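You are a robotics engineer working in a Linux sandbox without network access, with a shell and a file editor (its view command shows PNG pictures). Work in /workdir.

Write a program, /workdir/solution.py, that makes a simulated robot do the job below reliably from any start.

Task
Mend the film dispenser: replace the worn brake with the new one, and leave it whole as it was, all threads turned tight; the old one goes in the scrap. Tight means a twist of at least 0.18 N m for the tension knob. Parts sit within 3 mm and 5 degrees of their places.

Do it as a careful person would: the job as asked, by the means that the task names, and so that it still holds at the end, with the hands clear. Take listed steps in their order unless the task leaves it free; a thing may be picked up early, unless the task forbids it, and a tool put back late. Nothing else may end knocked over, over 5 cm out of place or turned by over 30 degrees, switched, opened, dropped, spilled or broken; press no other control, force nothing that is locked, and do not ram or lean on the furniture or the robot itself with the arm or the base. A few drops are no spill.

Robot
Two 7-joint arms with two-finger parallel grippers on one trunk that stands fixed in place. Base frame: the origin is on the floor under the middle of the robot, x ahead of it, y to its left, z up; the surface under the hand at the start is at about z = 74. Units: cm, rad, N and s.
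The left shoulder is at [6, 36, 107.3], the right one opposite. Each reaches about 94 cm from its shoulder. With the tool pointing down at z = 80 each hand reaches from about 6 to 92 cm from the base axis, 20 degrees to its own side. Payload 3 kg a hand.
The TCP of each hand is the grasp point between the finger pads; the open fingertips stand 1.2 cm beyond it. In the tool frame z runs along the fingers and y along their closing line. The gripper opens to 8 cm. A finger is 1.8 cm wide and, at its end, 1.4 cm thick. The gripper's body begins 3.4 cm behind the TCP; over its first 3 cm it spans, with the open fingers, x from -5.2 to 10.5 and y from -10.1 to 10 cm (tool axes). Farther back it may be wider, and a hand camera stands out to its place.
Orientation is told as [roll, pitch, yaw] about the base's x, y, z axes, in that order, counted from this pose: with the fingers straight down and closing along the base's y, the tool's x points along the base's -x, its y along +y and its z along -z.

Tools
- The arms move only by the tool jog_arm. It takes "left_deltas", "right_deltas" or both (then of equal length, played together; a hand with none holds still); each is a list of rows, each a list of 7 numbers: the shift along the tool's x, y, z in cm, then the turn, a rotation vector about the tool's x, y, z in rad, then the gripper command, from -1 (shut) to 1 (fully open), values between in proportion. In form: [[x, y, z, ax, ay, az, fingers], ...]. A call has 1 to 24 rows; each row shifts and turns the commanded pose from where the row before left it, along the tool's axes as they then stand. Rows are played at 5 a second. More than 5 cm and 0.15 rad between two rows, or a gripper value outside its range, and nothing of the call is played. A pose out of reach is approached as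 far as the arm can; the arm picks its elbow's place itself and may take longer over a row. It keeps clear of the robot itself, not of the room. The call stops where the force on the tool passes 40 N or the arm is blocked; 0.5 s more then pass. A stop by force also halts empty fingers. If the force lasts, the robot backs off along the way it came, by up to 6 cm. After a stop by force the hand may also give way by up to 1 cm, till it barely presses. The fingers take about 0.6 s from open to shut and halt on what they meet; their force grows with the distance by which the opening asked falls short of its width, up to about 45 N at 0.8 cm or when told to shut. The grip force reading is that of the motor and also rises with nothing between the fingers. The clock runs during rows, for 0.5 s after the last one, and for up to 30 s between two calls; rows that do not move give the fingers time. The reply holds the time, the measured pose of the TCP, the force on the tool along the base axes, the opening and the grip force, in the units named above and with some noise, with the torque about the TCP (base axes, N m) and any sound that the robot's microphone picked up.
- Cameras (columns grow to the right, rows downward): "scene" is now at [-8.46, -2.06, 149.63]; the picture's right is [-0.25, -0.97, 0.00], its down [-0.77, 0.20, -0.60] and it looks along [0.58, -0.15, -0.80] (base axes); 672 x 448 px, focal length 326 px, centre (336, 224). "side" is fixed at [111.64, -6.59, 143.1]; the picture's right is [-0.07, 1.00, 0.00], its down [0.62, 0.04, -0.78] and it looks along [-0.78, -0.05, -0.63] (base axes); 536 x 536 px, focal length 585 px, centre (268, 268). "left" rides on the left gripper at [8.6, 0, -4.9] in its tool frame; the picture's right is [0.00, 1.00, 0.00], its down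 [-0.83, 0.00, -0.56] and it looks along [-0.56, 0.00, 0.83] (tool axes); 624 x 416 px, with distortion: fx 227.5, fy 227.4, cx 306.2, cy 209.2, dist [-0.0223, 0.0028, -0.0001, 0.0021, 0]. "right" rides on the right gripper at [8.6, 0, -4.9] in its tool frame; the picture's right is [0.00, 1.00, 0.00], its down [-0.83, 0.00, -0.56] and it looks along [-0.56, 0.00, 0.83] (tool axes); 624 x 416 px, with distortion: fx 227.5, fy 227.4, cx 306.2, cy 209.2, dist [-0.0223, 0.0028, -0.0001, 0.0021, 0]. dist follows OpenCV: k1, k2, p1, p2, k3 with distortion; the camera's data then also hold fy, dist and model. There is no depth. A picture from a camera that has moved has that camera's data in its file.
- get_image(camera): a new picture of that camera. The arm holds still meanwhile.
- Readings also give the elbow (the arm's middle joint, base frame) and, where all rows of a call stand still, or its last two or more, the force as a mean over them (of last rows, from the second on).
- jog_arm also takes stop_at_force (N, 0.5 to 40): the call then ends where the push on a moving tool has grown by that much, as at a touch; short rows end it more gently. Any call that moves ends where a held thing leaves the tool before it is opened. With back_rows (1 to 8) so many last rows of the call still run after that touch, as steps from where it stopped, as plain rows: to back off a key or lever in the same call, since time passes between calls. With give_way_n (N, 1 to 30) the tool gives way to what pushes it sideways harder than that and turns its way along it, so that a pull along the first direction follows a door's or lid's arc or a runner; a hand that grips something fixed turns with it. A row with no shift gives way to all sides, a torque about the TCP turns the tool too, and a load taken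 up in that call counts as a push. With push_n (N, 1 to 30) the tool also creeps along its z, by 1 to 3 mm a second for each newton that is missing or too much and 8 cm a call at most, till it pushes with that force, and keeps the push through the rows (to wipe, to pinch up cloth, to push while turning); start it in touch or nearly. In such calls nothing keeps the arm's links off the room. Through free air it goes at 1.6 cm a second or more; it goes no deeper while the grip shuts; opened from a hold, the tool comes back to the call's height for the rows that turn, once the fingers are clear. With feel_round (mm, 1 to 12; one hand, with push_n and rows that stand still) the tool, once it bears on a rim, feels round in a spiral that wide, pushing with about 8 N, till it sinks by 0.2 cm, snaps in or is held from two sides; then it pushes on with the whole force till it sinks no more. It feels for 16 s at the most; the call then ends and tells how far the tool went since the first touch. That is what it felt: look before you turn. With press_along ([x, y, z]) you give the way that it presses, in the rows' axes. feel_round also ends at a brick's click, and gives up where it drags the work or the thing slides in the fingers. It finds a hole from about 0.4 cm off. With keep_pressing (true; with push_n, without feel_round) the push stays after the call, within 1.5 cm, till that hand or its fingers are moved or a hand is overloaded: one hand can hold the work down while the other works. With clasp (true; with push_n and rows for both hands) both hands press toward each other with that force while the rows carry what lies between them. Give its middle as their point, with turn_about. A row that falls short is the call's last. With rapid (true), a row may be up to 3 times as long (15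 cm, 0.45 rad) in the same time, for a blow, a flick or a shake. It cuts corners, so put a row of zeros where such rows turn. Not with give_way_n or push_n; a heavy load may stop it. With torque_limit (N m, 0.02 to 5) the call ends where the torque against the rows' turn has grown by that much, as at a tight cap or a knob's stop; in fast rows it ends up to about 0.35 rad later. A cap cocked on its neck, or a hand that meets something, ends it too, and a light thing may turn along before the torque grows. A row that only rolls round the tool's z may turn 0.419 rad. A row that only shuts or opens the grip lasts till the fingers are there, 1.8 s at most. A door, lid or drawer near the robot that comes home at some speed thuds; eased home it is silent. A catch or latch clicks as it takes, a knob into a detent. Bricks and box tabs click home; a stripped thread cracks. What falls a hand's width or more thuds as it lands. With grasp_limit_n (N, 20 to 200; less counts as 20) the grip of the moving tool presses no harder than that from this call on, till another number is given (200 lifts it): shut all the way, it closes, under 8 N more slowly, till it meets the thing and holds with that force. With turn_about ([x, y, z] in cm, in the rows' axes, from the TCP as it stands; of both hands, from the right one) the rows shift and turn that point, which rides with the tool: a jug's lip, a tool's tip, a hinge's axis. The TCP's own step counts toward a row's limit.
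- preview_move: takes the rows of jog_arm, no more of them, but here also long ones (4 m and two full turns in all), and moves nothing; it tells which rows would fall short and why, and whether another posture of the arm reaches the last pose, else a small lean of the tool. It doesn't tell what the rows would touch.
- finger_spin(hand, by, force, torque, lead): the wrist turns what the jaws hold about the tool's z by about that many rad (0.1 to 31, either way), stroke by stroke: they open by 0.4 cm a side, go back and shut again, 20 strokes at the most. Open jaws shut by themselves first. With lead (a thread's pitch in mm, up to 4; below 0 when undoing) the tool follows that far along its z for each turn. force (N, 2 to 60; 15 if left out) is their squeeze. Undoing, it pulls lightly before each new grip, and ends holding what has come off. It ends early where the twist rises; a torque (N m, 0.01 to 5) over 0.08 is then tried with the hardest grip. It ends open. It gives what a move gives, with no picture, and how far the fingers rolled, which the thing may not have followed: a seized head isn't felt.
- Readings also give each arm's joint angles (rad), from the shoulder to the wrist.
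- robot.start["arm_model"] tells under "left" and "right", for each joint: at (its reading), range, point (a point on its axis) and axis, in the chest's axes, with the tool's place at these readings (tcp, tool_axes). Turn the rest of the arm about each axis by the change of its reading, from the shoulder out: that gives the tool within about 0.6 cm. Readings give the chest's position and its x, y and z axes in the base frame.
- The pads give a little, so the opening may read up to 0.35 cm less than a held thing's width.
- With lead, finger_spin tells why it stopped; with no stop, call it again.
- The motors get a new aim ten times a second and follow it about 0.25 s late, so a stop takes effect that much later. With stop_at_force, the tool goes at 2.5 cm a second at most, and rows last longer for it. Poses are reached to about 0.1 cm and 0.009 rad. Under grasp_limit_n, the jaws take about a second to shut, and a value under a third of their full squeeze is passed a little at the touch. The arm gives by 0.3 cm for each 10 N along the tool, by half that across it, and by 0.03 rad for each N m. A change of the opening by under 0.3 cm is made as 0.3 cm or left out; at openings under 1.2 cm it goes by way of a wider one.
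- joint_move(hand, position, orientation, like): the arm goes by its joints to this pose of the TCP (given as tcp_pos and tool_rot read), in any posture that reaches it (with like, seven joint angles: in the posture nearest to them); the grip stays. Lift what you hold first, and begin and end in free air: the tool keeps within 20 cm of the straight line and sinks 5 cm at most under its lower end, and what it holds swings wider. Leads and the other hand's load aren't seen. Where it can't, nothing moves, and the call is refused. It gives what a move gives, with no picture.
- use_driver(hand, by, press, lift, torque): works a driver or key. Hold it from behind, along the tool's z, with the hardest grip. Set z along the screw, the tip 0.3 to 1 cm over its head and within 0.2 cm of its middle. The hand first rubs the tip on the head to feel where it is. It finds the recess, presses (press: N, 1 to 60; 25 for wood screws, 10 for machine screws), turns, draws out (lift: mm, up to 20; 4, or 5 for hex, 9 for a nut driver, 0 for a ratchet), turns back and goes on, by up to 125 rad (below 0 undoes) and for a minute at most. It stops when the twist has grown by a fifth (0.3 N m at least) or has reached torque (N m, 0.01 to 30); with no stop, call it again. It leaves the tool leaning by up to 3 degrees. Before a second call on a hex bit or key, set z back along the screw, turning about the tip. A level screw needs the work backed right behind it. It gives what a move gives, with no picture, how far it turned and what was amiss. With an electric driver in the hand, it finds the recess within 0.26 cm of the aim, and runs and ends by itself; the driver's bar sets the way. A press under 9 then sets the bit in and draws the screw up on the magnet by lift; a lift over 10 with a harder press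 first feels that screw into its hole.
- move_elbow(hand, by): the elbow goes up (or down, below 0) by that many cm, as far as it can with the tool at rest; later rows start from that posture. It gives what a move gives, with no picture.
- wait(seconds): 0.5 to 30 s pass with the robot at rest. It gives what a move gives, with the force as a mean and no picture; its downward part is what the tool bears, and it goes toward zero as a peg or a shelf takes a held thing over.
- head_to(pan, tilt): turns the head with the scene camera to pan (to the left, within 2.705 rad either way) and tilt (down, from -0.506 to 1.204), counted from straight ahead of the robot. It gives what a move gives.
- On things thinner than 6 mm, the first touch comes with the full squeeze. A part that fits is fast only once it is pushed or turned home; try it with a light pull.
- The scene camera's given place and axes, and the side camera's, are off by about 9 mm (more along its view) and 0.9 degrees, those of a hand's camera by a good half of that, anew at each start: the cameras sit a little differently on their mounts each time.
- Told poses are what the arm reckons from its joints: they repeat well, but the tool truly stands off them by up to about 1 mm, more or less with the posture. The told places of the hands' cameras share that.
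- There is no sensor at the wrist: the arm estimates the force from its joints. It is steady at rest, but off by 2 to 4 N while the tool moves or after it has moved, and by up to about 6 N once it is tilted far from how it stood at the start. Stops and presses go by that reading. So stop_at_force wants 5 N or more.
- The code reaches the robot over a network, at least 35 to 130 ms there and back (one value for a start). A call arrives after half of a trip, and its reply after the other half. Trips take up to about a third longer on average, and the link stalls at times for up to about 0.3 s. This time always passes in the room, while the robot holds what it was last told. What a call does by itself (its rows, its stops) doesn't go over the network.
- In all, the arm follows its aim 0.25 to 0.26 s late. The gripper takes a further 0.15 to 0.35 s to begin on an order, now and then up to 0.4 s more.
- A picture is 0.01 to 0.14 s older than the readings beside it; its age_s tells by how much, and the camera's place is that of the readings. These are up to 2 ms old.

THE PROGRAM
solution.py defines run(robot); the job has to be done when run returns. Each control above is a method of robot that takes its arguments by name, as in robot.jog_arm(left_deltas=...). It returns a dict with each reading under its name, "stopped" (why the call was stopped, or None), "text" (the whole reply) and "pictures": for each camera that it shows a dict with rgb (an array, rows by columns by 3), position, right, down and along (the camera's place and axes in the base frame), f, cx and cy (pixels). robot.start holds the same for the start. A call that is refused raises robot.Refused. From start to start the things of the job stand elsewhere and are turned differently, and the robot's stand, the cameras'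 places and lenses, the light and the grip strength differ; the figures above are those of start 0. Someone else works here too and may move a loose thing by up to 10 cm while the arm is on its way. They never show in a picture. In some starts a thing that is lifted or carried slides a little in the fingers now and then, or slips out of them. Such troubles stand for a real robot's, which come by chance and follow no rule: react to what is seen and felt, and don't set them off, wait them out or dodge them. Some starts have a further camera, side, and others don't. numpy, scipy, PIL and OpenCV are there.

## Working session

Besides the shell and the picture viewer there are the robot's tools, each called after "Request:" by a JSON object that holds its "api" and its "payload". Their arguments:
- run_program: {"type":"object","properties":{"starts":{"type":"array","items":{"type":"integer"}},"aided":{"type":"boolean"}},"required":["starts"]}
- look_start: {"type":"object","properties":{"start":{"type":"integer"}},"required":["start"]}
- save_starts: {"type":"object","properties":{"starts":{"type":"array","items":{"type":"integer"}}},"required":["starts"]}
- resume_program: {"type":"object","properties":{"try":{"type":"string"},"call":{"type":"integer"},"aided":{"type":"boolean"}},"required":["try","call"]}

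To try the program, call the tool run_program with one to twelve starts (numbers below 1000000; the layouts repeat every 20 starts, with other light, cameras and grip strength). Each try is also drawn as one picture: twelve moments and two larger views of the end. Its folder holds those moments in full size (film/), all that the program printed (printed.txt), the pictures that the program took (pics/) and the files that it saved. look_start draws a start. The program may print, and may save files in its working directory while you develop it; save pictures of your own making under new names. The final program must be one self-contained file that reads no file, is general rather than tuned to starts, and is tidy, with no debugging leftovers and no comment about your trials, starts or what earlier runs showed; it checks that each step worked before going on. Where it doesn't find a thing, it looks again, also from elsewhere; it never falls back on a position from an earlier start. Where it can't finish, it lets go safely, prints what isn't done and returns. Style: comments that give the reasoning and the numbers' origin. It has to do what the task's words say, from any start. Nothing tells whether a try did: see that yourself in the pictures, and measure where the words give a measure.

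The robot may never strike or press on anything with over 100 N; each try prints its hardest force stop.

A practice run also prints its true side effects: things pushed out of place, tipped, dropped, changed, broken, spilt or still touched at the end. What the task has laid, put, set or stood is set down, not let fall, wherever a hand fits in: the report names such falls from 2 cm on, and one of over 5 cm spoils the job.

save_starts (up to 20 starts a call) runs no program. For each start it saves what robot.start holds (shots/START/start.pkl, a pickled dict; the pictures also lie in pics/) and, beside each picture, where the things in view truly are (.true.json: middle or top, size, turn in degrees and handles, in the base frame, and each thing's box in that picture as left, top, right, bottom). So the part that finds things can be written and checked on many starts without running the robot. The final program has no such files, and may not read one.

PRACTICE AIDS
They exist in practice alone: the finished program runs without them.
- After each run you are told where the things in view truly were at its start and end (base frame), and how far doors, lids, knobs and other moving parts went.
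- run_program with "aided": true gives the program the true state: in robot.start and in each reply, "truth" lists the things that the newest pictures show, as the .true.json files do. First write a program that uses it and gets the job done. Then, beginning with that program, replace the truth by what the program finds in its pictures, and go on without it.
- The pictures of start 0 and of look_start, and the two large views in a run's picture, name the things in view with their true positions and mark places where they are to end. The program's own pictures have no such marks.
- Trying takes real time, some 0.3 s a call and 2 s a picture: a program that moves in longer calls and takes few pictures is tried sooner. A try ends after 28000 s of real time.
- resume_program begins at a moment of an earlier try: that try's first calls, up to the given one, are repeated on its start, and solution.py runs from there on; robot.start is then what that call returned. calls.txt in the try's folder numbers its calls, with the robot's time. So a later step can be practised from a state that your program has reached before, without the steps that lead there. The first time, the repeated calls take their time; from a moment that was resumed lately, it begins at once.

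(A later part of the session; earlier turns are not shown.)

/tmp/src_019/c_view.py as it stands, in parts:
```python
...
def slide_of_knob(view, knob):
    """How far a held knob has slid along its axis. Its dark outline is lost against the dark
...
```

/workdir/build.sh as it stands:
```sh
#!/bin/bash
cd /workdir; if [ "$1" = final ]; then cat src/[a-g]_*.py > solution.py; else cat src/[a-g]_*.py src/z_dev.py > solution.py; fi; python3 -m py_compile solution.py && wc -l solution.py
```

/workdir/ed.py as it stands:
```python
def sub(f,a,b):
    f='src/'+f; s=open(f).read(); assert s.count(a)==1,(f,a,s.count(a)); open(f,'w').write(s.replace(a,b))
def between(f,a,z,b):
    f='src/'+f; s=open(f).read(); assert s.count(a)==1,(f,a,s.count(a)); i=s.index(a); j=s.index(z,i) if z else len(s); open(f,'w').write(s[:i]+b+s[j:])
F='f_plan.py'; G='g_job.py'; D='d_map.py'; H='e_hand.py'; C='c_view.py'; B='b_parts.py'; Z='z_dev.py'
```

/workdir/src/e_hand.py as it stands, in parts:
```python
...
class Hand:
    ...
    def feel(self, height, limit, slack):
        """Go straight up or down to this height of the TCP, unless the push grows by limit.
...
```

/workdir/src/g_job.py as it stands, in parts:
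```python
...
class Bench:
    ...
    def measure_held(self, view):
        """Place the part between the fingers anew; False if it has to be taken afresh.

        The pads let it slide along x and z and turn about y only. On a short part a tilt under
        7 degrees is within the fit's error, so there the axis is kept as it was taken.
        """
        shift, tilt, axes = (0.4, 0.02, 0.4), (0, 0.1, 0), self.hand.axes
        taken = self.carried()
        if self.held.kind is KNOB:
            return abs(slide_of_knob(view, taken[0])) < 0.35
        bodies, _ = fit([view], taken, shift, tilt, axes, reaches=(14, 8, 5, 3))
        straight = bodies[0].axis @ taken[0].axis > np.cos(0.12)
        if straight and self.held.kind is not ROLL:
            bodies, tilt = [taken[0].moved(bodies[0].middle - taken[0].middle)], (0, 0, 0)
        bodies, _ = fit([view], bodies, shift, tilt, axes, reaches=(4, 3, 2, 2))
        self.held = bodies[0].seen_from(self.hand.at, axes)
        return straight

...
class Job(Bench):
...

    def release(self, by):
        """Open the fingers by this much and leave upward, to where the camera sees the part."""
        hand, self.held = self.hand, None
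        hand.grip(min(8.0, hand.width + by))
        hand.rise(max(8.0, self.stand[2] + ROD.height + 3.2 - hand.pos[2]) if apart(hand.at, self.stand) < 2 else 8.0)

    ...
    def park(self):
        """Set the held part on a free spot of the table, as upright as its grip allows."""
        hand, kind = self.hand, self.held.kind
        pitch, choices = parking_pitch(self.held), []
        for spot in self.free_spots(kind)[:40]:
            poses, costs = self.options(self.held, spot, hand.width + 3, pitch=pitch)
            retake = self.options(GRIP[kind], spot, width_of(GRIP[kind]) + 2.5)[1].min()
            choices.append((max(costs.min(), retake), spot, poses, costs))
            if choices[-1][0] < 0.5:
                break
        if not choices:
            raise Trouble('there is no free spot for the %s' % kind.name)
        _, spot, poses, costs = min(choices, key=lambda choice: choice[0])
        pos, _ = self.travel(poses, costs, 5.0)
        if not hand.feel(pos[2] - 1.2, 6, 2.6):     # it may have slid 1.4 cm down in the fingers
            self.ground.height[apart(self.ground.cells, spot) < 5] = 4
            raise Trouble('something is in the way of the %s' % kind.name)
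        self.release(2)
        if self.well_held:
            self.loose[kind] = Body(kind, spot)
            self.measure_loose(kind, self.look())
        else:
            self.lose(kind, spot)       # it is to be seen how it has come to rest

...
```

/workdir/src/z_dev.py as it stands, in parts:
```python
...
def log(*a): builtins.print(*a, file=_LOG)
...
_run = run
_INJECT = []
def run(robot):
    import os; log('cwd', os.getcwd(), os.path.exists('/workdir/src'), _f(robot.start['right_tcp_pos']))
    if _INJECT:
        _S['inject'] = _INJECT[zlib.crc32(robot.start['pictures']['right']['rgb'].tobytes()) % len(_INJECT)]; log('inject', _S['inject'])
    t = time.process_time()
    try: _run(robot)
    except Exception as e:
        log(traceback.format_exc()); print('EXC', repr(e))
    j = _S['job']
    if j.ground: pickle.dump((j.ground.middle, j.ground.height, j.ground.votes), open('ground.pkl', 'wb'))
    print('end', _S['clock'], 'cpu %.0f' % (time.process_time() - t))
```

Request:
{"api": "run_program", "payload": {"starts": [10,12,13,14], "aided": true}}

```text
start 10: the program ran to its end; ended at 527 s after 297 calls; force stops 0; side effects: none; picture: runs/020_start10/film.png
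truly, at the start (base frame, cm): film dispenser stand middle [53.2, -15.0, 81.7], turned -125.0 degrees; new brake middle [51.4, -30.1, 75.6], turned -149.0 degrees; narrow film roll middle [53.2, -15.0, 81.8], turned -125.0 degrees; top hub middle [53.2, -15.0, 86.4], turned -125.0 degrees; tension knob middle [53.2, -15.0, 89.2], turned -125.0 degrees; worn brake middle [53.2, -15.0, 77.2], turned -125.0 degrees; scrap top [53.0, 2.8, 74.4], turned 90.0 degrees; screw tin middle [49.5, -41.5, 75.0], turned -100.0 degrees; pin pack middle [56.5, -49.2, 75.0], turned -84.0 degrees; caster wheel middle [50.4, 17.5, 81.7], turned to -0.0 degrees (shut 0.0, open 360.0); remote middle [41.5, -49.2, 74.9], turned -87.0 degrees; hook pack middle [59.5, -41.5, 75.0], turned -92.0 degrees; red parts box inner wall middle [49.5, -58.1, 74.1], turned to -0.0 degrees (shut 90.0, open 0.0); caster wheel middle [58.4, 17.5, 81.7], turned to 0.0 degrees (shut 0.0, open 360.0); doorstop middle [39.0, -41.5, 75.1], turned 175.0 degrees; red parts box wall top middle [49.5, -61.0, 74.1], turned to -0.0 degrees (shut 90.0, open 0.0)
truly, at the end (base frame, cm): film dispenser stand middle [53.1, -15.1, 81.7], turned -127.0 degrees; new brake middle [53.0, -15.1, 77.2], turned -156.0 degrees; narrow film roll middle [53.0, -15.2, 81.8], turned 146.0 degrees; top hub middle [53.1, -15.1, 86.4], turned 148.0 degrees; tension knob middle [53.1, -15.1, 89.2], turned -66.0 degrees; worn brake middle [53.2, 2.5, 76.0], turned 78.0 degrees; scrap top [53.0, 2.8, 74.4], turned 90.0 degrees; scrap tray middle [53.0, 2.8, 75.4], turned -90.0 degrees; caster wheel middle [50.4, 17.5, 81.7], turned to -0.0 degrees (shut 0.0, open 360.0); caster wheel middle [58.4, 17.5, 81.7], turned to 0.0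 degrees (shut 0.0, open 360.0); plain caster middle [49.2, 17.5, 78.4], turned 0.0 degrees; brake caster middle [58.2, 17.5, 78.4], turned 0.0 degrees; caster wheel middle [50.4, 24.5, 81.7], turned to -0.0 degrees (shut 0.0, open 360.0); caster wheel middle [58.4, 24.5, 81.7], turned to 0.0 degrees (shut 0.0, open 360.0); caster block middle [53.0, 21.0, 75.7], turned -90.0 degrees; plain caster middle [49.2, 24.5, 78.4], turned 0.0 degrees
truly, parts that move: caster wheel turns from 0 (shut) to 360 (open) degrees: -0 at the start, -0 to -0 on the way, -0 at the end; red parts box inner wall turns from 90 (shut) to 0 (open) degrees: -0 at the start, -0 to -0 on the way, -0 at the end; caster wheel turns from 0 (shut) to 360 (open) degrees: 0 at the start, 0 to 0 on the way, 0 at the end; red parts box wall top turns from 90 (shut) to 0 (open) degrees: -0 at the start, -0 to -0 on the way, -0 at the end; red parts box front wall turns from 90 (shut) to 0 (open) degrees: -0 at the start, -0 to -0 on the way, -0 at the end; red parts box left front ear turns from 90 (shut) to 0 (open) degrees: -0 at the start, -0 to -0 on the way, -0 at the end; caster wheel turns from 0 (shut) to 360 (open) degrees: -0 at the start, -0 to -0 on the way, -0 at the end; caster wheel turns from 0 (shut) to 360 (open) degrees: 0 at the start, 0 to 0 on the way, 0 at the end
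Setback: the tension knob does not go onto the rod
Setback: something is in the way of the tension knob
Setback: something is in the way of the tension knob
Setback: something is in the way of the tension knob
Setback: something is in the way of the tension knob
Setback: something is in the way of the tension knob
Setback: something is in the way of the tension knob
Setback: something is in the way of the tension knob
Setback: the part slipped out of the fingers
The dispenser is mended.
end 527.2 cpu 18

start 12: the program ran to its end; ended at 493 s after 284 calls; force stops 0; side effects: none; picture: runs/020_start12/film.png
truly, at the start (base frame, cm): film dispenser stand middle [53.6, -8.9, 81.7], turned -91.0 degrees; new brake middle [39.1, -15.5, 75.6], turned 120.0 degrees; narrow film roll middle [53.6, -8.9, 81.8], turned -91.0 degrees; top hub middle [53.6, -8.9, 86.4], turned -91.0 degrees; tension knob middle [53.6, -8.9, 89.2], turned -91.0 degrees; worn brake middle [53.6, -8.9, 77.2], turned -91.0 degrees; scrap top [36.8, 2.5, 74.4], turned 32.0 degrees; caster wheel middle [53.4, 27.5, 81.7], turned to 0.0 degrees (shut 0.0, open 360.0); caster wheel middle [45.4, 27.5, 81.7], turned to -0.0 degrees (shut 0.0, open 360.0); brake caster middle [53.2, 27.5, 78.4], turned 0.0 degrees; caster wheel middle [53.4, 34.5, 81.7], turned to 0.0 degrees (shut 0.0, open 360.0); caster wheel middle [45.4, 34.5, 81.7], turned to -0.0 degrees (shut 0.0, open 360.0); brake caster middle [53.2, 34.5, 78.4], turned 0.0 degrees; plain caster middle [44.2, 27.5, 78.4], turned 0.0 degrees; screw tin middle [44.5, -31.5, 75.0], turned -100.0 degrees; dispenser leaflet middle [79.5, -2.1, 87.3], turned -83.0 degrees
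truly, at the end (base frame, cm): film dispenser stand middle [53.6, -8.8, 81.7], turned -101.0 degrees; new brake middle [53.6, -8.8, 77.2], turned 82.0 degrees; narrow film roll middle [53.6, -8.9, 81.8], turned 155.0 degrees; top hub middle [53.7, -8.9, 86.4], turned 155.0 degrees; tension knob middle [53.6, -8.8, 89.2], turned -94.0 degrees; worn brake middle [36.6, 2.0, 76.0], turned 154.0 degrees; scrap top [36.8, 2.5, 74.4], turned 32.0 degrees; scrap tray middle [36.8, 2.5, 75.4], turned -148.0 degrees; doorstop middle [34.0, -31.5, 75.1], turned 175.0 degrees; caster wheel middle [45.4, 27.5, 81.7], turned to -0.0 degrees (shut 0.0, open 360.0); screw tin middle [44.5, -31.5, 75.0], turned -100.0 degrees; plain caster middle [44.2, 27.5, 78.4], turned 0.0 degrees; dolly frame middle [46.0, 57.5, 76.0], turned -90.0 degrees; caster wheel middle [53.4, 27.5, 81.7], turned to 0.0 degrees (shut 0.0, open 360.0); brake caster middle [53.2, 27.5, 78.4], turned 0.0 degrees; hook pack middle [54.5, -31.5, 75.0], turned -92.0 degrees
truly, parts that move: caster wheel turns from 0 (shut) to 360 (open) degrees: 0 at the start, 0 to 0 on the way, 0 at the end; caster wheel turns from 0 (shut) to 360 (open) degrees: -0 at the start, -0 to -0 on the way, -0 at the end; caster wheel turns from 0 (shut) to 360 (open) degrees: 0 at the start, 0 to 0 on the way, 0 at the end; caster wheel turns from 0 (shut) to 360 (open) degrees: -0 at the start, -0 to -0 on the way, -0 at the end; red parts box inner wall turns from 90 (shut) to 0 (open) degrees: -0 at the start, -0 to -0 on the way, -0 at the end; red parts box wall top turns from 90 (shut) to 0 (open) degrees: -0 at the start, -0 to -0 on the way, -0 at the end; caster wheel turns from 0 (shut) to 360 (open) degrees: 0 at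 the start, 0 to 0 on the way, 0 at the end; red parts box left front ear turns from 90 (shut) to 0 (open) degrees: -0 at the start, -0 to -0 on the way, -0 at the end
Setback: the part slipped out of the fingers
The dispenser is mended.
end 493.2 cpu 15

start 13: the program ran to its end; ended at 409 s after 240 calls; force stops 0; side effects: none; picture: runs/020_start13/film.png
truly, at the start (base frame, cm): film dispenser stand middle [40.3, -0.5, 81.7], turned -77.0 degrees; new brake middle [38.4, -17.1, 75.6], turned 18.0 degrees; narrow film roll middle [40.3, -0.5, 81.8], turned -77.0 degrees; top hub middle [40.3, -0.5, 86.4], turned -77.0 degrees; tension knob middle [40.3, -0.5, 89.2], turned -77.0 degrees; worn brake middle [40.3, -0.5, 77.2], turned -77.0 degrees; scrap top [48.0, 17.8, 74.4], turned 90.0 degrees; caster wheel middle [45.4, 32.5, 81.7], turned to -0.0 degrees (shut 0.0, open 360.0); caster wheel middle [53.4, 32.5, 81.7], turned to 0.0 degrees (shut 0.0, open 360.0); brake caster middle [53.2, 32.5, 78.4], turned 0.0 degrees; caster wheel middle [45.4, 39.5, 81.7], turned to -0.0 degrees (shut 0.0, open 360.0); caster wheel middle [53.4, 39.5, 81.7], turned to 0.0 degrees (shut 0.0, open 360.0); plain caster middle [44.2, 32.5, 78.4], turned 0.0 degrees; hook pack middle [54.5, -26.5, 75.0], turned -92.0 degrees; scrap tray middle [48.0, 17.8, 75.4], turned -90.0 degrees; brake caster middle [53.2, 39.5, 78.4], turned 0.0 degrees
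truly, at the end (base frame, cm): film dispenser stand middle [40.3, -0.9, 81.7], turned -85.0 degrees; new brake middle [40.3, -1.0, 77.2], turned -176.0 degrees; narrow film roll middle [40.1, -1.0, 81.8], turned -85.0 degrees; top hub middle [40.3, -1.0, 86.4], turned -85.0 degrees; tension knob middle [40.3, -0.9, 89.2], turned -52.0 degrees; worn brake middle [48.2, 17.6, 76.0], turned -117.0 degrees; scrap top [48.0, 17.8, 74.4], turned 90.0 degrees; scrap tray middle [48.0, 17.8, 75.4], turned -90.0 degrees; caster wheel middle [45.4, 32.5, 81.7], turned to -0.0 degrees (shut 0.0, open 360.0); caster wheel middle [53.4, 32.5, 81.7], turned to 0.0 degrees (shut 0.0, open 360.0); plain caster middle [44.2, 32.5, 78.4], turned 0.0 degrees; brake caster middle [53.2, 32.5, 78.4], turned 0.0 degrees; caster wheel middle [45.4, 39.5, 81.7], turned to -0.0 degrees (shut 0.0, open 360.0); caster wheel middle [53.4, 39.5, 81.7], turned to 0.0 degrees (shut 0.0, open 360.0); dispenser leaflet middle [74.3, 4.0, 87.3], turned -93.0 degrees; caster block middle [48.0, 36.0, 75.7], turned -90.0 degrees
truly, parts that move: caster wheel turns from 0 (shut) to 360 (open) degrees: -0 at the start, -0 to -0 on the way, -0 at the end; caster wheel turns from 0 (shut) to 360 (open) degrees: 0 at the start, 0 to 0 on the way, 0 at the end; caster wheel turns from 0 (shut) to 360 (open) degrees: -0 at the start, -0 to -0 on the way, -0 at the end; caster wheel turns from 0 (shut) to 360 (open) degrees: 0 at the start, 0 to 0 on the way, 0 at the end; caster wheel turns from 0 (shut) to 360 (open) degrees: -0 at the start, -0 to -0 on the way, -0 at the end; red parts box inner wall turns from 90 (shut) to 0 (open) degrees: -0 at the start, -0 to -0 on the way, -0 at the end; red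 parts box wall top turns from 90 (shut) to 0 (open) degrees: -0 at the start, -0 to -0 on the way, -0 at the end; red parts box right front ear turns from 90 (shut) to 0 (open) degrees: -0 at the start, -0 to -0 on the way, -0 at the end
The dispenser is mended.
end 409.2 cpu 14

start 14: the program ran to its end; ended at 415 s after 216 calls; force stops 0; side effects: none; picture: runs/020_start14/film.png
truly, at the start (base frame, cm): film dispenser stand middle [44.4, -6.0, 81.7], turned -90.0 degrees; new brake middle [40.1, -22.4, 75.6], turned 31.0 degrees; narrow film roll middle [44.4, -6.0, 81.8], turned -90.0 degrees; top hub middle [44.4, -6.0, 86.4], turned -90.0 degrees; tension knob middle [44.4, -6.0, 89.2], turned -90.0 degrees; worn brake middle [44.4, -6.0, 77.2], turned -90.0 degrees; scrap top [48.0, 7.8, 74.4], turned 90.0 degrees; caster wheel middle [53.4, 22.5, 81.7], turned to 0.0 degrees (shut 0.0, open 360.0); caster wheel middle [53.4, 29.5, 81.7], turned to 0.0 degrees (shut 0.0, open 360.0); dispenser leaflet middle [75.7, -18.8, 87.3], turned -86.0 degrees; brake caster middle [53.2, 22.5, 78.4], turned 0.0 degrees; caster wheel middle [45.4, 22.5, 81.7], turned to -0.0 degrees (shut 0.0, open 360.0); hook pack middle [54.5, -36.5, 75.0], turned -92.0 degrees; brake caster middle [53.2, 29.5, 78.4], turned 0.0 degrees; caster wheel middle [45.4, 29.5, 81.7], turned to -0.0 degrees (shut 0.0, open 360.0); pin pack middle [51.5, -44.2, 75.0], turned -84.0 degrees
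truly, at the end (base frame, cm): film dispenser stand middle [44.7, -6.1, 81.7], turned -90.0 degrees; new brake middle [44.7, -6.1, 77.2], turned 36.0 degrees; narrow film roll middle [44.8, -6.1, 81.8], turned -91.0 degrees; top hub middle [44.7, -6.1, 86.4], turned -91.0 degrees; tension knob middle [44.7, -6.1, 89.2], turned 27.0 degrees; worn brake middle [48.2, 7.9, 76.0], turned -36.0 degrees; scrap top [48.0, 7.8, 74.4], turned 90.0 degrees; scrap tray middle [48.0, 7.8, 75.4], turned -90.0 degrees; caster wheel middle [45.4, 22.5, 81.7], turned to -0.0 degrees (shut 0.0, open 360.0); caster wheel middle [53.4, 22.5, 81.7], turned to 0.0 degrees (shut 0.0, open 360.0); plain caster middle [44.2, 22.5, 78.4], turned 0.0 degrees; brake caster middle [53.2, 22.5, 78.4], turned 0.0 degrees; caster wheel middle [45.4, 29.5, 81.7], turned to -0.0 degrees (shut 0.0, open 360.0); caster wheel middle [53.4, 29.5, 81.7], turned to 0.0 degrees (shut 0.0, open 360.0); caster block middle [48.0, 26.0, 75.7], turned -90.0 degrees; plain caster middle [44.2, 29.5, 78.4], turned 0.0 degrees
truly, parts that move: caster wheel turns from 0 (shut) to 360 (open) degrees: 0 at the start, 0 to 0 on the way, 0 at the end; caster wheel turns from 0 (shut) to 360 (open) degrees: 0 at the start, 0 to 0 on the way, 0 at the end; caster wheel turns from 0 (shut) to 360 (open) degrees: -0 at the start, -0 to -0 on the way, -0 at the end; caster wheel turns from 0 (shut) to 360 (open) degrees: -0 at the start, -0 to -0 on the way, -0 at the end; caster wheel turns from 0 (shut) to 360 (open) degrees: 0 at the start, 0 to 0 on the way, 0 at the end; red parts box inner wall turns from 90 (shut) to 0 (open) degrees: -0 at the start, -0 to -0 on the way, -0 at the end; red parts box wall top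 turns from 90 (shut) to 0 (open) degrees: -0 at the start, -0 to -0 on the way, -0 at the end
The dispenser is mended.
end 415.2 cpu 14
```

```bash
cd /workdir; head -1 runs/020_start10/log.txt; python3 summ.py 020 150
```

```text
cwd /workdir/runs/020_start10 True 50.10 -47.79 107.60
== runs/020_start10 ['The dispenser is mended.', 'end 527.2 cpu 18']
   seat tension knob 263.0 :: = measure_held slide -1.40 False foot 0.02 -0.00 1.73 axis 0.00 0.00 -1.00 ERR tension knob 0.09 -0.01 1.53 tilt 0.4/0
   seat tension knob 263.0 :: !! seat Trouble('the tension knob does not go onto the rod')
   park tension knob 267.5 :: !! park Trouble('something is in the way of the tension knob')
   park tension knob 279.6 :: !! park Trouble('something is in the way of the tension knob')
   park tension knob 291.5 :: !! park Trouble('something is in the way of the tension knob')
   park tension knob 305.0 :: !! park Trouble('something is in the way of the tension knob')
   park tension knob 318.1 :: !! park Trouble('something is in the way of the tension knob')
   park tension knob 330.6 :: !! park Trouble('something is in the way of the tension knob')
   park tension knob 343.9 :: !! park Trouble('something is in the way of the tension knob')
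   park tension knob 359.8 :: 214 jog_ 370.3 66.22 5.93 77.83 w 3.03 0 rel -0.3 0.4 2.3 t13 stopped in row 7 (right hand): the held thing left the tool; the commanded pose is now t
   park tension knob 359.8 :: !! park Dropped('the part slipped out of the fingers')
   recover tension knob  379.4 :: = inspect at 66.2 5.9 74.1 score 0.85 [0.91/6 0.89/173 0.66/107 0.60/88 0.59/92 0.36/73] ERR tension knob -0.01 -0.25 0.05 tilt 6.3/0
   twists -0.28 -0.20 0.54 0.40
== runs/020_start12 ['The dispenser is mended.', 'end 493.2 cpu 15']
   take worn brake  151.0 :: 98 jog_ 168.6 53.07 -8.50 85.19 w 0.99 27 rel -7.0 -0.0 4.0 t0 stopped in row 15 (right hand): the held thing left the tool; the commanded pose is now
   take worn brake  151.0 :: !! take Dropped('the part slipped out of the fingers')
   recover worn brake  178.8 :: = has_fallen_home True 0.92/0
   twists -0.12 -0.05 0.12 0.22 0.40 -0.08 0.35 0.50
== runs/020_start13 ['The dispenser is mended.', 'end 409.2 cpu 14']
   twists 0.02 0.01 0.51 0.61
== runs/020_start14 ['The dispenser is mended.', 'end 415.2 cpu 14']
   twists -0.12 0.03 0.51 0.64
```

```bash
cd /workdir; grep -n "" runs/020_start10/log.txt | awk -F: '/> take tension knob/{c++} c>=2' | cut -d: -f2- | cut -c1-175 | head -42; echo; grep -A45 '> tighten' runs/020_start12/log.txt | cut -c1-200 | tail -34
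```

```text
> take tension knob  250.1
  150 jog_ 252.3 38.44 -12.28 94.01 | -0.00 0.01 2.03 F 0 1 -0 Tz -0.01 w 7.99 0 
  151 jog_ 254.2 38.44 -12.39 81.71 | -0.00 0.01 2.03 F 1 2 0 Tz -0.19 w 7.99 0 
= travel cost 0.00 (min 0.00) pitch -0.00 twist 1.40
  152 pic 20 approach
= measure_loose True 0.88/0 0.88/0 ERR tension knob -0.07 -0.11 0.06 tilt 0.0/0
  153 jog_ 255.7 38.30 -12.30 80.75 | 0.00 0.00 2.03 F 2 2 1 Tz -0.07 w 6.87 0 
  154 jog_ 258.9 38.34 -12.29 75.79 | 0.00 0.00 2.03 F 1 2 2 Tz -0.04 w 6.87 0 
  155 jog_ 260.7 38.33 -12.29 75.79 | 0.00 0.00 2.03 F 1 2 2 Tz -0.04 w 4.39 43 
  156 jog_ 263.0 38.32 -12.31 78.77 | 0.00 0.00 2.03 F 1 1 -1 Tz -0.12 w 4.25 37 rel -0.0 0.0 2.1 t0
> seat tension knob 263.0
  158 jog_ 265.9 53.07 -15.01 93.16 | -0.00 0.00 3.13 F 1 2 -0 Tz -0.16 w 4.22 36 rel -0.1 -0.0 2.1 t0
= travel cost -0.81 (min -0.81) pitch -0.00 twist 2.71
  159 pic 21 seat
= measure_held slide -1.40 False foot 0.02 -0.00 1.73 axis 0.00 0.00 -1.00 ERR tension knob 0.09 -0.01 1.53 tilt 0.4/0
!! seat Trouble('the tension knob does not go onto the rod')
> back_off  tension knob 265.9
  160 wait 267.5 53.05 -15.02 93.13 | -0.00 0.00 3.13 F 2 2 -0 Tz -0.21 w 4.22 36 rel -0.1 -0.0 2.0 t0
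> park tension knob 267.5
  162 jog_ 270.3 46.27 -28.06 93.15 | 0.00 -0.00 1.98 F 0 0 0 Tz 0.0 w 4.22 36 rel -0.1 0.0 2.1 t0
  163 jog_ 272.0 46.27 -28.05 80.78 | 0.00 -0.00 1.98 F -2 0 0 Tz -0.04 w 4.22 36 rel -0.1 0.0 2.0 t0
= travel cost 0.00 (min 0.00) pitch 0.00 twist 1.79
  164 jog_ 274.7 46.28 -28.14 77.22 | 0.00 -0.00 1.98 F -1 0 1 Tz -0.19 w 4.22 36 rel -0.2 0.0 2.0 t0 STOP-F
  165 jog_ 275.7 46.28 -28.14 77.21 | 0.00 -0.00 1.98 F -1 0 1 Tz -0.13 w 4.22 36 rel -0.1 0.1 2.0 t0 STOP-F
!! park Trouble('something is in the way of the tension knob')
> back_off  tension knob 275.7
  166 wait 277.3 46.29 -28.14 77.21 | 0.00 -0.00 1.98 F -1 0 2 Tz -0.14 w 4.22 36 rel -0.2 0.0 2.0 t0
  167 jog_ 279.6 46.25 -28.12 80.25 | 0.00 -0.00 1.98 F 2 -1 -1 Tz -0.3 w 4.22 35 rel -0.1 -0.0 2.1 t0
> park tension knob 279.6
  169 jog_ 283.0 38.23 -14.14 86.75 | 0.00 0.00 1.99 F -0 2 1 Tz 0.02 w 4.22 36 rel -0.1 0.0 2.0 t0
  170 jog_ 283.9 38.20 -14.13 80.78 | 0.00 0.00 1.99 F 0 0 1 Tz -0.25 w 4.22 36 rel -0.0 -0.0 2.0 t0
= travel cost 0.00 (min 0.00) pitch 0.00 twist 1.40
  171 jog_ 286.6 38.27 -14.18 77.22 | 0.00 0.00 1.99 F -0 0 3 Tz -0.08 w 4.22 36 rel -0.1 0.0 2.0 t0 STOP-F
  172 jog_ 287.6 38.27 -14.18 77.22 | 0.00 0.00 1.99 F -0 0 2 Tz -0.09 w 4.22 36 rel -0.1 0.0 2.0 t0 STOP-F
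!! park Trouble('something is in the way of the tension knob')
> back_off  tension knob 287.6
  173 wait 289.2 38.27 -14.18 77.22 | 0.00 0.00 1.99 F -0 0 1 Tz -0.09 w 4.22 36 rel -0.1 0.0 2.0 t0
  174 jog_ 291.5 38.22 -14.21 80.17 | 0.00 0.00 1.99 F 2 -0 -1 Tz -0.32 w 4.22 36 rel -0.1 -0.0 2.0 t0
> park tension knob 291.5
  176 jog_ 295.1 58.28 -28.02 90.90 | 0.00 0.01 1.95 F 0 -0 -0 Tz -0.25 w 4.22 36 rel -0.1 -0.1 2.0 t0
  177 jog_ 297.0 58.32 -28.00 80.90 | -0.00 -0.00 1.94 F 0 1 -0 Tz -0.1 w 4.15 42 rel -0.1 -0.0 2.0 t0
= travel cost 0.00 (min 0.00) pitch 0.00 twist 1.79

  252 wait 459.8 53.57 -8.88 89.84 | 0.00 0.00 0.22 F 2 2 2 Tz -0.12 w 5.8 0 knob -72.0 89.2 stand -100.0
= nudge -0.12
  253 jog_ 460.8 53.58 -8.89 89.83 | 0.00 0.00 0.14 F 2 2 2 Tz -0.06 w 5.8 0 knob -72.0 89.2 stand -100.0
  254 wait 461.9 53.58 -8.89 89.83 | 0.00 0.00 0.14 F 2 2 2 Tz -0.05 w 5.8 0 knob -72.0 89.2 stand -100.0
= nudge -0.05
  255 jog_ 463.7 53.51 -8.79 89.84 | 0.00 0.00 0.14 F 2 4 2 Tz -0.06 w 4.34 27 knob -72.0 89.2 stand -100.0
  256 jog_ 464.5 53.51 -8.79 89.84 | 0.00 0.00 0.14 F -2 2 14 Tz 0.01 w 4.34 28 knob -72.0 89.2 stand -100.0
  257 jog_ 465.5 53.51 -8.78 89.84 | 0.00 0.00 0.07 F -1 1 15 Tz 0.16 w 4.34 27 knob -76.0 89.2 stand -100.0
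  258 wait 466.6 53.51 -8.78 89.84 | 0.00 0.00 0.07 F -2 1 15 Tz 0.12 w 4.34 27 knob -77.0 89.2 stand -100.0
= nudge 0.12
  259 jog_ 467.6 53.52 -8.78 89.84 | 0.00 0.00 -0.01 F -3 -1 15 Tz 0.27 w 4.34 27 knob -81.0 89.2 stand -100.0
  260 wait 468.7 53.52 -8.78 89.84 | 0.00 0.00 -0.01 F -3 -1 15 Tz 0.22 w 4.34 27 knob -81.0 89.2 stand -100.0
= nudge 0.22
  261 jog_ 469.7 53.52 -8.77 89.83 | 0.00 0.00 -0.09 F -4 -0 14 Tz 0.4 w 4.34 27 knob -85.0 89.2 stand -100.0
  262 wait 470.8 53.52 -8.77 89.83 | 0.00 0.00 -0.09 F -4 1 14 Tz 0.4 w 4.34 26 knob -85.0 89.2 stand -100.0
= nudge 0.40
  263 jog_ 471.8 53.52 -8.77 89.83 | 0.00 0.00 -0.16 F -2 -1 13 Tz 0.19 w 4.34 27 knob -90.0 89.2 stand -100.0
  264 wait 473.0 53.53 -8.77 89.83 | 0.00 0.00 -0.17 F -2 -1 13 Tz -0.08 w 4.34 27 knob -90.0 89.2 stand -100.0
= nudge -0.08
  265 jog_ 474.0 53.65 -8.78 89.81 | 0.00 0.00 -0.25 F 2 0 9 Tz 0.42 w 4.25 25 knob -90.0 89.2 stand -100.0
  266 wait 475.1 53.65 -8.78 89.81 | 0.00 0.00 -0.25 F 1 0 10 Tz 0.35 w 4.25 25 knob -90.0 89.2 stand -100.0
= nudge 0.35
  267 jog_ 476.1 53.64 -8.77 89.80 | 0.00 -0.00 -0.32 F 2 -2 10 Tz 0.7 w 4.25 25 knob -93.0 89.2 stand -100.0
  268 wait 477.2 53.64 -8.77 89.80 | 0.00 0.00 -0.32 F 1 -2 11 Tz 0.5 w 4.25 24 knob -93.0 89.2 stand -100.0
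= nudge 0.50
  269 jog_ 478.0 53.64 -8.81 89.80 | 0.00 0.00 -0.33 F 5 0 1 Tz 0.36 w 4.25 25 knob -94.0 89.2 stand -101.0
  270 jog_ 479.2 53.57 -8.91 89.88 | 0.00 0.00 -0.34 F 2 -2 2 Tz 0.01 w 6.76 0 knob -94.0 89.2 stand -101.0
  271 jog_ 480.6 53.52 -8.88 97.83 | 0.00 0.00 -0.34 F 1 0 2 Tz 0.07 w 6.76 0 knob -94.0 89.2 stand -101.0
> check  480.6
  273 jog_ 481.8 45.86 -7.53 97.87 | 0.00 0.00 -0.18 F 2 -0 2 Tz 0.08 w 6.76 0 
  274 jog_ 482.8 45.84 -7.43 95.97 | -0.00 0.01 -0.18 F 3 0 3 Tz 0.12 w 6.76 0 
= travel cost 2.02 (min 2.02) pitch -0.00 twist -0.80
  275 pic 30 check
  277 jog_ 486.0 60.89 -12.29 103.05 | 0.01 0.00 2.71 F 0 -0 1 Tz 0.05 w 6.76 0 
```

```bash
cd /workdir; cat > e3.py <<'E'
from ed import *
sub(G,'''            return abs(slide_of_knob(view, taken[0])) < 0.35
''','''            slide = slide_of_knob(view, taken[0])
            return abs(slide) < 0.35
''') if False else None
sub(G,'''        if not hand.feel(pos[2] - 1.2, 6, 2.6):     # it may have slid 1.4 cm down in the fingers
''','''        if not self.lower(pos):
''')
sub(G,'''        if not hand.feel(pos[2] - 1.2, 6, 2.6):
''','''        if not self.lower(pos):
''')
sub(G,'''    def release(self, by):''','''    def lower(self, pos):
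        """Lower the held part till it rests: up to 1.2 cm under this place of the TCP or, since it
        may have slid to the very fingertips, 2.2 cm over it."""
        return self.hand.feel(pos[2] - 1.2, 6, 1.2 + 2.2)

    def release(self, by):''')
between(Z,"_INJECT = []","    t = time.process_time()",'''_INJECT = {15: ('tension knob', 'park', 3), 16: ('film roll', 'park', 4), 17: ('worn brake', 'scrap', 5), 18: ('new brake', 'seat', 7), 19: ('film roll', 'take', 15)}
def run(robot):
    import os
    _S['inject'] = _INJECT.get(int(os.getcwd().split('start')[-1]))
    if _S['inject']: log('inject', _S['inject'])
''')
E
python3 e3.py; ./build.sh
```

```text
1629 solution.py
```

Request:
{"api": "run_program", "payload": {"starts": [15,16,17,18,19], "aided": true}}

```text
start 15: the program ran to its end; ended at 929 s after 646 calls; force stops 0; side effects: none; picture: runs/021_start15/film.png
truly, at the start (base frame, cm): film dispenser stand middle [56.3, -1.0, 81.7], turned -58.0 degrees; new brake middle [54.2, -15.7, 75.6], turned -59.0 degrees; narrow film roll middle [56.3, -1.0, 81.8], turned -58.0 degrees; top hub middle [56.3, -1.0, 86.4], turned -58.0 degrees; tension knob middle [56.3, -1.0, 89.2], turned -58.0 degrees; worn brake middle [56.3, -1.0, 77.2], turned -58.0 degrees; scrap top [53.0, 17.8, 74.4], turned 90.0 degrees; caster wheel middle [50.4, 32.5, 81.7], turned to -0.0 degrees (shut 0.0, open 360.0); caster wheel middle [58.4, 32.5, 81.7], turned to 0.0 degrees (shut 0.0, open 360.0); caster wheel middle [50.4, 39.5, 81.7], turned to -0.0 degrees (shut 0.0, open 360.0); plain caster middle [49.3, 32.5, 78.4], turned 0.0 degrees; brake caster middle [58.2, 32.5, 78.4], turned 0.0 degrees; caster wheel middle [58.4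, 39.5, 81.7], turned to 0.0 degrees (shut 0.0, open 360.0); plain caster middle [49.3, 39.5, 78.4], turned 0.0 degrees; scrap tray middle [53.0, 17.8, 75.4], turned -90.0 degrees; brake caster middle [58.2, 39.5, 78.4], turned 0.0 degrees
truly, at the end (base frame, cm): film dispenser stand middle [56.3, -1.2, 81.7], turned -56.0 degrees; new brake middle [56.3, -1.1, 77.2], turned -61.0 degrees; narrow film roll middle [56.3, -1.2, 81.8], turned -75.0 degrees; top hub middle [56.3, -1.2, 86.4], turned -75.0 degrees; tension knob middle [56.3, -1.2, 89.2], turned -32.0 degrees; worn brake middle [54.1, 17.8, 76.0], turned -47.0 degrees; scrap top [53.0, 17.8, 74.4], turned 90.0 degrees; scrap tray middle [53.0, 17.8, 75.4], turned -90.0 degrees; caster wheel middle [50.4, 32.5, 81.7], turned to -0.0 degrees (shut 0.0, open 360.0); caster wheel middle [58.4, 32.5, 81.7], turned to 0.0 degrees (shut 0.0, open 360.0); plain caster middle [49.3, 32.5, 78.4], turned 0.0 degrees; brake caster middle [58.2, 32.5, 78.4], turned 0.0 degrees; caster wheel middle [50.4, 39.5, 81.7], turned to -0.0 degrees (shut 0.0, open 360.0); caster wheel middle [58.4, 39.5, 81.7], turned to 0.0 degrees (shut 0.0, open 360.0); caster block middle [53.0, 36.0, 75.7], turned -90.0 degrees; plain caster middle [49.3, 39.5, 78.4], turned 0.0 degrees
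truly, parts that move: caster wheel turns from 0 (shut) to 360 (open) degrees: -0 at the start, -0 to -0 on the way, -0 at the end; caster wheel turns from 0 (shut) to 360 (open) degrees: 0 at the start, 0 to 0 on the way, 0 at the end; caster wheel turns from 0 (shut) to 360 (open) degrees: -0 at the start, -0 to -0 on the way, -0 at the end; caster wheel turns from 0 (shut) to 360 (open) degrees: 0 at the start, 0 to 0 on the way, 0 at the end; red parts box inner wall turns from 90 (shut) to 0 (open) degrees: -0 at the start, -0 to -0 on the way, -0 at the end; red parts box wall top turns from 90 (shut) to 0 (open) degrees: -0 at the start, -0 to -0 on the way, -0 at the end; red parts box front wall turns from 90 (shut) to 0 (open) degrees: -0 at the start, -0 to -0 on the way, -0 at the end; red parts box left front ear turns from 90 (shut) to 0 (open) degrees: -0 at the start, -0 to -0 on the way, -0 at the end
Setback: the part slipped out of the fingers
Setback: the tension knob is nowhere to be seen
Setback: the tension knob is not where it was
Setback: the part slipped out of the fingers
The dispenser is mended.
end 929.4 cpu 171

start 16: the program ran to its end; ended at 920 s after 917 calls; force stops 7, the hardest at 40 N; side effects: wrapper roll on the floor; wrapper hub on the floor; picture: runs/021_start16/film.png
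truly, at the start (base frame, cm): film dispenser stand middle [36.1, -6.9, 81.7], turned -77.0 degrees; new brake middle [52.5, -23.6, 75.6], turned -11.0 degrees; narrow film roll middle [36.1, -6.9, 81.8], turned -77.0 degrees; top hub middle [36.1, -6.9, 86.4], turned -77.0 degrees; tension knob middle [36.1, -6.9, 89.2], turned -77.0 degrees; worn brake middle [36.1, -6.9, 77.2], turned -77.0 degrees; scrap top [52.8, 0.6, 74.4], turned -92.0 degrees; caster wheel middle [45.4, 27.5, 81.7], turned to -0.0 degrees (shut 0.0, open 360.0); scrap tray middle [52.8, 0.6, 75.4], turned 88.0 degrees; caster wheel middle [53.4, 27.5, 81.7], turned to 0.0 degrees (shut 0.0, open 360.0); plain caster middle [44.3, 27.5, 78.4], turned 0.0 degrees; brake caster middle [53.2, 27.5, 78.4], turned 0.0 degrees; caster wheel middle [45.4, 34.5, 81.7], turned to -0.0 degrees (shut 0.0, open 360.0); hook pack middle [54.5, -31.5, 75.0], turned -92.0 degrees; caster wheel middle [53.4, 34.5, 81.7], turned to 0.0 degrees (shut 0.0, open 360.0); plain caster middle [44.3, 34.5, 78.4], turned 0.0 degrees
truly, at the end (base frame, cm): film dispenser stand middle [36.1, -6.8, 81.7], turned -75.0 degrees; new brake middle [52.5, -23.6, 75.6], turned -11.0 degrees; narrow film roll middle [66.6, 28.1, 2.9], turned -79.0 degrees; top hub middle [31.0, -9.8, 1.6], turned 7.0 degrees; tension knob middle [36.9, 8.0, 75.2], turned -48.0 degrees; worn brake middle [36.1, -6.8, 77.2], turned -75.0 degrees; scrap top [52.8, 0.6, 74.4], turned -92.0 degrees; dispenser leaflet middle [81.6, -6.4, 87.3], turned -86.0 degrees; scrap tray middle [52.8, 0.6, 75.4], turned 88.0 degrees; hook pack middle [54.5, -31.5, 75.0], turned -92.0 degrees; dolly frame middle [46.0, 57.5, 76.0], turned -90.0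 degrees
truly, parts that move: caster wheel turns from 0 (shut) to 360 (open) degrees: -0 at the start, -0 to -0 on the way, -0 at the end; caster wheel turns from 0 (shut) to 360 (open) degrees: 0 at the start, 0 to 0 on the way, 0 at the end; caster wheel turns from 0 (shut) to 360 (open) degrees: -0 at the start, -0 to -0 on the way, -0 at the end; caster wheel turns from 0 (shut) to 360 (open) degrees: 0 at the start, 0 to 0 on the way, 0 at the end; caster wheel turns from 0 (shut) to 360 (open) degrees: -0 at the start, -0 to -0 on the way, 0 at the end; red parts box inner wall turns from 90 (shut) to 0 (open) degrees: -0 at the start, -0 to -0 on the way, -0 at the end; red parts box wall top turns from 90 (shut) to 0 (open) degrees: -0 at the start, -0 to -0 on the way, -0 at the end; red parts box front wall turns from 90 (shut) to 0 (open) degrees: -0 at the start, -0 to -0 on the way, -0 at the end
Setback: the part slipped out of the fingers
Setback: the arm did not reach its pose (stopped in row 3 (right hand): the force on the tool passed its limit at 40 N (the readings are from after the stop); the commanded pose is now the measured one)
Setback: the arm did not reach its pose (stopped in row 2 (right hand): the force on the tool passed its limit at 40 N (the readings are from after the stop); the commanded pose is now the measured one)
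Setback: the arm did not reach its pose (stopped in row 2 (right hand): the force on the tool passed its limit at 40 N (the readings are from after the stop); the commanded pose is now the measured one)
Setback: the film roll is nowhere to be seen
Setback: the film roll is nowhere to be seen
Setback: the arm did not reach its pose (stopped in row 1 (right hand): the force on the tool passed its limit at 40 N (the readings are from after the stop); the commanded pose is now the measured one)
Setback: the film roll is nowhere to be seen
Setback: the arm did not reach its pose (stopped in row 2 (right hand): the force on the tool passed its limit at 40 N (the readings are from after the stop); the commanded pose is now the measured one)
Setback: the arm did not reach its pose (stopped in row 2 (right hand): the force on the tool passed its limit at 40 N (the readings are from after the stop); the commanded pose is now the measured one)
Setback: the arm did not reach its pose (stopped in row 2 (right hand): the force on the tool passed its limit at 40 N (the readings are from after the stop); the commanded pose is now the measured one)
Not done: the worn brake is not in the scrap; the new brake is not on the rod; the film roll is not on the rod; the top hub is not on the rod; the tension knob is not on the rod; the knob has not been tightened.
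end 920.2 cpu 96

start 17: the program ran to its end; ended at 565 s after 352 calls; force stops 0; side effects: none; picture: runs/021_start17/film.png
truly, at the start (base frame, cm): film dispenser stand middle [53.6, -11.2, 81.7], turned -96.0 degrees; new brake middle [45.6, -27.4, 75.6], turned -111.0 degrees; narrow film roll middle [53.6, -11.2, 81.8], turned -96.0 degrees; top hub middle [53.6, -11.2, 86.4], turned -96.0 degrees; tension knob middle [53.6, -11.2, 89.2], turned -96.0 degrees; worn brake middle [53.6, -11.2, 77.2], turned -96.0 degrees; scrap top [48.0, 7.8, 74.4], turned 90.0 degrees; caster wheel middle [53.4, 22.5, 81.7], turned to 0.0 degrees (shut 0.0, open 360.0); caster wheel middle [45.4, 22.5, 81.7], turned to -0.0 degrees (shut 0.0, open 360.0); caster wheel middle [53.4, 29.5, 81.7], turned to 0.0 degrees (shut 0.0, open 360.0); brake caster middle [53.2, 22.5, 78.4], turned 0.0 degrees; caster wheel middle [45.4, 29.5, 81.7], turned to -0.0 degrees (shut 0.0, open 360.0); plain caster middle [44.3, 22.5, 78.4], turned 0.0 degrees; brake caster middle [53.2, 29.5, 78.4], turned 0.0 degrees; scrap tray middle [48.0, 7.8, 75.4], turned -90.0 degrees; caster block middle [48.0, 26.0, 75.7], turned -90.0 degrees
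truly, at the end (base frame, cm): film dispenser stand middle [53.3, -11.5, 81.7], turned -98.0 degrees; new brake middle [53.3, -11.5, 77.2], turned -143.0 degrees; narrow film roll middle [53.2, -11.5, 81.8], turned -97.0 degrees; top hub middle [53.3, -11.5, 86.4], turned -97.0 degrees; tension knob middle [53.3, -11.5, 89.2], turned 175.0 degrees; worn brake middle [48.0, 7.9, 76.0], turned -178.0 degrees; scrap top [48.0, 7.8, 74.4], turned 90.0 degrees; scrap tray middle [48.0, 7.8, 75.4], turned -90.0 degrees; caster wheel middle [45.4, 22.5, 81.7], turned to -0.0 degrees (shut 0.0, open 360.0); caster wheel middle [53.4, 22.5, 81.7], turned to 0.0 degrees (shut 0.0, open 360.0); plain caster middle [44.3, 22.5, 78.4], turned 0.0 degrees; brake caster middle [53.2, 22.5, 78.4], turned 0.0 degrees; caster wheel middle [45.4, 29.5, 81.7], turned to -0.0 degrees (shut 0.0, open 360.0); caster wheel middle [53.4, 29.5, 81.7], turned to 0.0 degrees (shut 0.0, open 360.0); caster block middle [48.0, 26.0, 75.7], turned -90.0 degrees; plain caster middle [44.3, 29.5, 78.4], turned 0.0 degrees
truly, parts that move: caster wheel turns from 0 (shut) to 360 (open) degrees: 0 at the start, 0 to 0 on the way, 0 at the end; caster wheel turns from 0 (shut) to 360 (open) degrees: -0 at the start, -0 to -0 on the way, -0 at the end; caster wheel turns from 0 (shut) to 360 (open) degrees: 0 at the start, 0 to 0 on the way, 0 at the end; caster wheel turns from 0 (shut) to 360 (open) degrees: -0 at the start, -0 to -0 on the way, -0 at the end; red parts box inner wall turns from 90 (shut) to 0 (open) degrees: -0 at the start, -0 to -0 on the way, -0 at the end; red parts box wall top turns from 90 (shut) to 0 (open) degrees: -0 at the start, -0 to -0 on the way, -0 at the end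; red parts box left front ear turns from 90 (shut) to 0 (open) degrees: -0 at the start, -0 to -0 on the way, -0 at the end; caster wheel turns from 0 (shut) to 360 (open) degrees: 0 at the start, 0 to 0 on the way, 0 at the end
Setback: the part slipped out of the fingers
Setback: the new brake is not where it was
The dispenser is mended.
end 565.3 cpu 36

start 18: the program ran to its end; ended at 437 s after 252 calls; force stops 0; side effects: none; picture: runs/021_start18/film.png
truly, at the start (base frame, cm): film dispenser stand middle [47.2, -11.8, 81.7], turned -95.0 degrees; new brake middle [34.5, -17.3, 75.6], turned 177.0 degrees; narrow film roll middle [47.2, -11.8, 81.8], turned -95.0 degrees; top hub middle [47.2, -11.8, 86.4], turned -95.0 degrees; tension knob middle [47.2, -11.8, 89.2], turned -95.0 degrees; worn brake middle [47.2, -11.8, 77.2], turned -95.0 degrees; scrap top [48.0, 7.8, 74.4], turned 90.0 degrees; caster wheel middle [53.4, 22.5, 81.7], turned to 0.0 degrees (shut 0.0, open 360.0); caster wheel middle [45.4, 22.5, 81.7], turned to -0.0 degrees (shut 0.0, open 360.0); caster wheel middle [53.4, 29.5, 81.7], turned to 0.0 degrees (shut 0.0, open 360.0); brake caster middle [53.2, 22.5, 78.4], turned 0.0 degrees; hook pack middle [54.5, -36.5, 75.0], turned -92.0 degrees; caster wheel middle [45.4, 29.5, 81.7], turned to -0.0 degrees (shut 0.0, open 360.0); plain caster middle [44.3, 22.5, 78.4], turned 0.0 degrees; brake caster middle [53.2, 29.5, 78.4], turned 0.0 degrees; pin pack middle [51.5, -44.2, 75.0], turned -84.0 degrees
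truly, at the end (base frame, cm): film dispenser stand middle [46.7, -11.9, 81.7], turned -101.0 degrees; new brake middle [46.6, -11.9, 77.2], turned 164.0 degrees; narrow film roll middle [46.7, -12.0, 81.8], turned 124.0 degrees; top hub middle [46.7, -11.9, 86.4], turned 124.0 degrees; tension knob middle [46.7, -11.9, 89.2], turned 33.0 degrees; worn brake middle [47.7, 7.9, 76.0], turned 126.0 degrees; scrap top [48.0, 7.8, 74.4], turned 90.0 degrees; scrap tray middle [48.0, 7.8, 75.4], turned -90.0 degrees; caster wheel middle [45.4, 22.5, 81.7], turned to -0.0 degrees (shut 0.0, open 360.0); caster wheel middle [53.4, 22.5, 81.7], turned to 0.0 degrees (shut 0.0, open 360.0); plain caster middle [44.3, 22.5, 78.4], turned 0.0 degrees; brake caster middle [53.2, 22.5, 78.4], turned 0.0 degrees; caster wheel middle [45.4, 29.5, 81.7], turned to -0.0 degrees (shut 0.0, open 360.0); caster wheel middle [53.4, 29.5, 81.7], turned to 0.0 degrees (shut 0.0, open 360.0); caster block middle [48.0, 26.0, 75.7], turned -90.0 degrees; plain caster middle [44.3, 29.5, 78.4], turned 0.0 degrees
truly, parts that move: caster wheel turns from 0 (shut) to 360 (open) degrees: 0 at the start, 0 to 0 on the way, 0 at the end; caster wheel turns from 0 (shut) to 360 (open) degrees: -0 at the start, -0 to -0 on the way, -0 at the end; caster wheel turns from 0 (shut) to 360 (open) degrees: 0 at the start, 0 to 0 on the way, 0 at the end; caster wheel turns from 0 (shut) to 360 (open) degrees: -0 at the start, -0 to -0 on the way, -0 at the end; red parts box inner wall turns from 90 (shut) to 0 (open) degrees: -0 at the start, -0 to -0 on the way, -0 at the end; red parts box wall top turns from 90 (shut) to 0 (open) degrees: -0 at the start, -0 to -0 on the way, -0 at the end; red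 parts box left front ear turns from 90 (shut) to 0 (open) degrees: -0 at the start, -0 to -0 on the way, -0 at the end; red parts box front wall turns from 90 (shut) to 0 (open) degrees: -0 at the start, -0 to -0 on the way, -0 at the end
Setback: the part slipped out of the fingers
The dispenser is mended.
end 436.7 cpu 20

start 19: the program ran to its end; ended at 656 s after 435 calls; force stops 0; side effects: none; picture: runs/021_start19/film.png
truly, at the start (base frame, cm): film dispenser stand middle [37.9, -12.9, 81.7], turned -103.0 degrees; new brake middle [39.7, -31.1, 75.6], turned -146.0 degrees; narrow film roll middle [37.9, -12.9, 81.8], turned -103.0 degrees; top hub middle [37.9, -12.9, 86.4], turned -103.0 degrees; tension knob middle [37.9, -12.9, 89.2], turned -103.0 degrees; worn brake middle [37.9, -12.9, 77.2], turned -103.0 degrees; scrap top [48.0, 2.8, 74.4], turned 90.0 degrees; screw tin middle [44.5, -41.5, 75.0], turned -100.0 degrees; caster wheel middle [53.4, 17.5, 81.7], turned to 0.0 degrees (shut 0.0, open 360.0); hook pack middle [54.5, -41.5, 75.0], turned -92.0 degrees; caster wheel middle [45.4, 17.5, 81.7], turned to -0.0 degrees (shut 0.0, open 360.0); doorstop middle [34.0, -41.5, 75.1], turned 175.0 degrees; pin pack middle [51.5, -49.2, 75.0], turned -84.0 degrees; remote middle [36.5, -49.2, 74.9], turned -87.0 degrees; brake caster middle [53.2, 17.5, 78.4], turned 0.0 degrees; caster wheel middle [53.4, 24.5, 81.7], turned to 0.0 degrees (shut 0.0, open 360.0)
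truly, at the end (base frame, cm): film dispenser stand middle [37.6, -12.7, 81.7], turned -105.0 degrees; new brake middle [37.5, -12.8, 77.2], turned -156.0 degrees; narrow film roll middle [37.5, -12.8, 81.8], turned -128.0 degrees; top hub middle [37.6, -12.7, 86.4], turned -105.0 degrees; tension knob middle [37.6, -12.7, 89.2], turned 87.0 degrees; worn brake middle [47.9, 4.0, 76.0], turned 43.0 degrees; scrap top [48.0, 2.8, 74.4], turned 90.0 degrees; scrap tray middle [48.0, 2.8, 75.4], turned -90.0 degrees; caster wheel middle [45.4, 17.5, 81.7], turned to -0.0 degrees (shut 0.0, open 360.0); caster wheel middle [53.4, 17.5, 81.7], turned to 0.0 degrees (shut 0.0, open 360.0); plain caster middle [44.3, 17.5, 78.4], turned 0.0 degrees; brake caster middle [53.2, 17.5, 78.4], turned 0.0 degrees; caster wheel middle [45.4, 24.5, 81.7], turned to -0.0 degrees (shut 0.0, open 360.0); caster wheel middle [53.4, 24.5, 81.7], turned to 0.0 degrees (shut 0.0, open 360.0); caster block middle [48.0, 21.0, 75.7], turned -90.0 degrees; plain caster middle [44.3, 24.5, 78.4], turned 0.0 degrees
truly, parts that move: caster wheel turns from 0 (shut) to 360 (open) degrees: 0 at the start, 0 to 0 on the way, 0 at the end; caster wheel turns from 0 (shut) to 360 (open) degrees: -0 at the start, -0 to -0 on the way, -0 at the end; caster wheel turns from 0 (shut) to 360 (open) degrees: 0 at the start, 0 to 0 on the way, 0 at the end; red parts box inner wall turns from 90 (shut) to 0 (open) degrees: -0 at the start, -0 to -0 on the way, -0 at the end; red parts box wall top turns from 90 (shut) to 0 (open) degrees: -0 at the start, -0 to -0 on the way, -0 at the end; caster wheel turns from 0 (shut) to 360 (open) degrees: -0 at the start, -0 to -0 on the way, -0 at the end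; caster wheel turns from 0 (shut) to 360 (open) degrees: -0 at the start, -0 to -0 on the way, -0 at the end; red parts box front wall turns from 90 (shut) to 0 (open) degrees: -0 at the start, -0 to -0 on the way, -0 at the end
Setback: the part slipped out of the fingers
Setback: the part slipped out of the fingers
Setback: the top hub does not go onto the rod
Setback: the top hub does not go onto the rod
The dispenser is mended.
end 655.5 cpu 28
```

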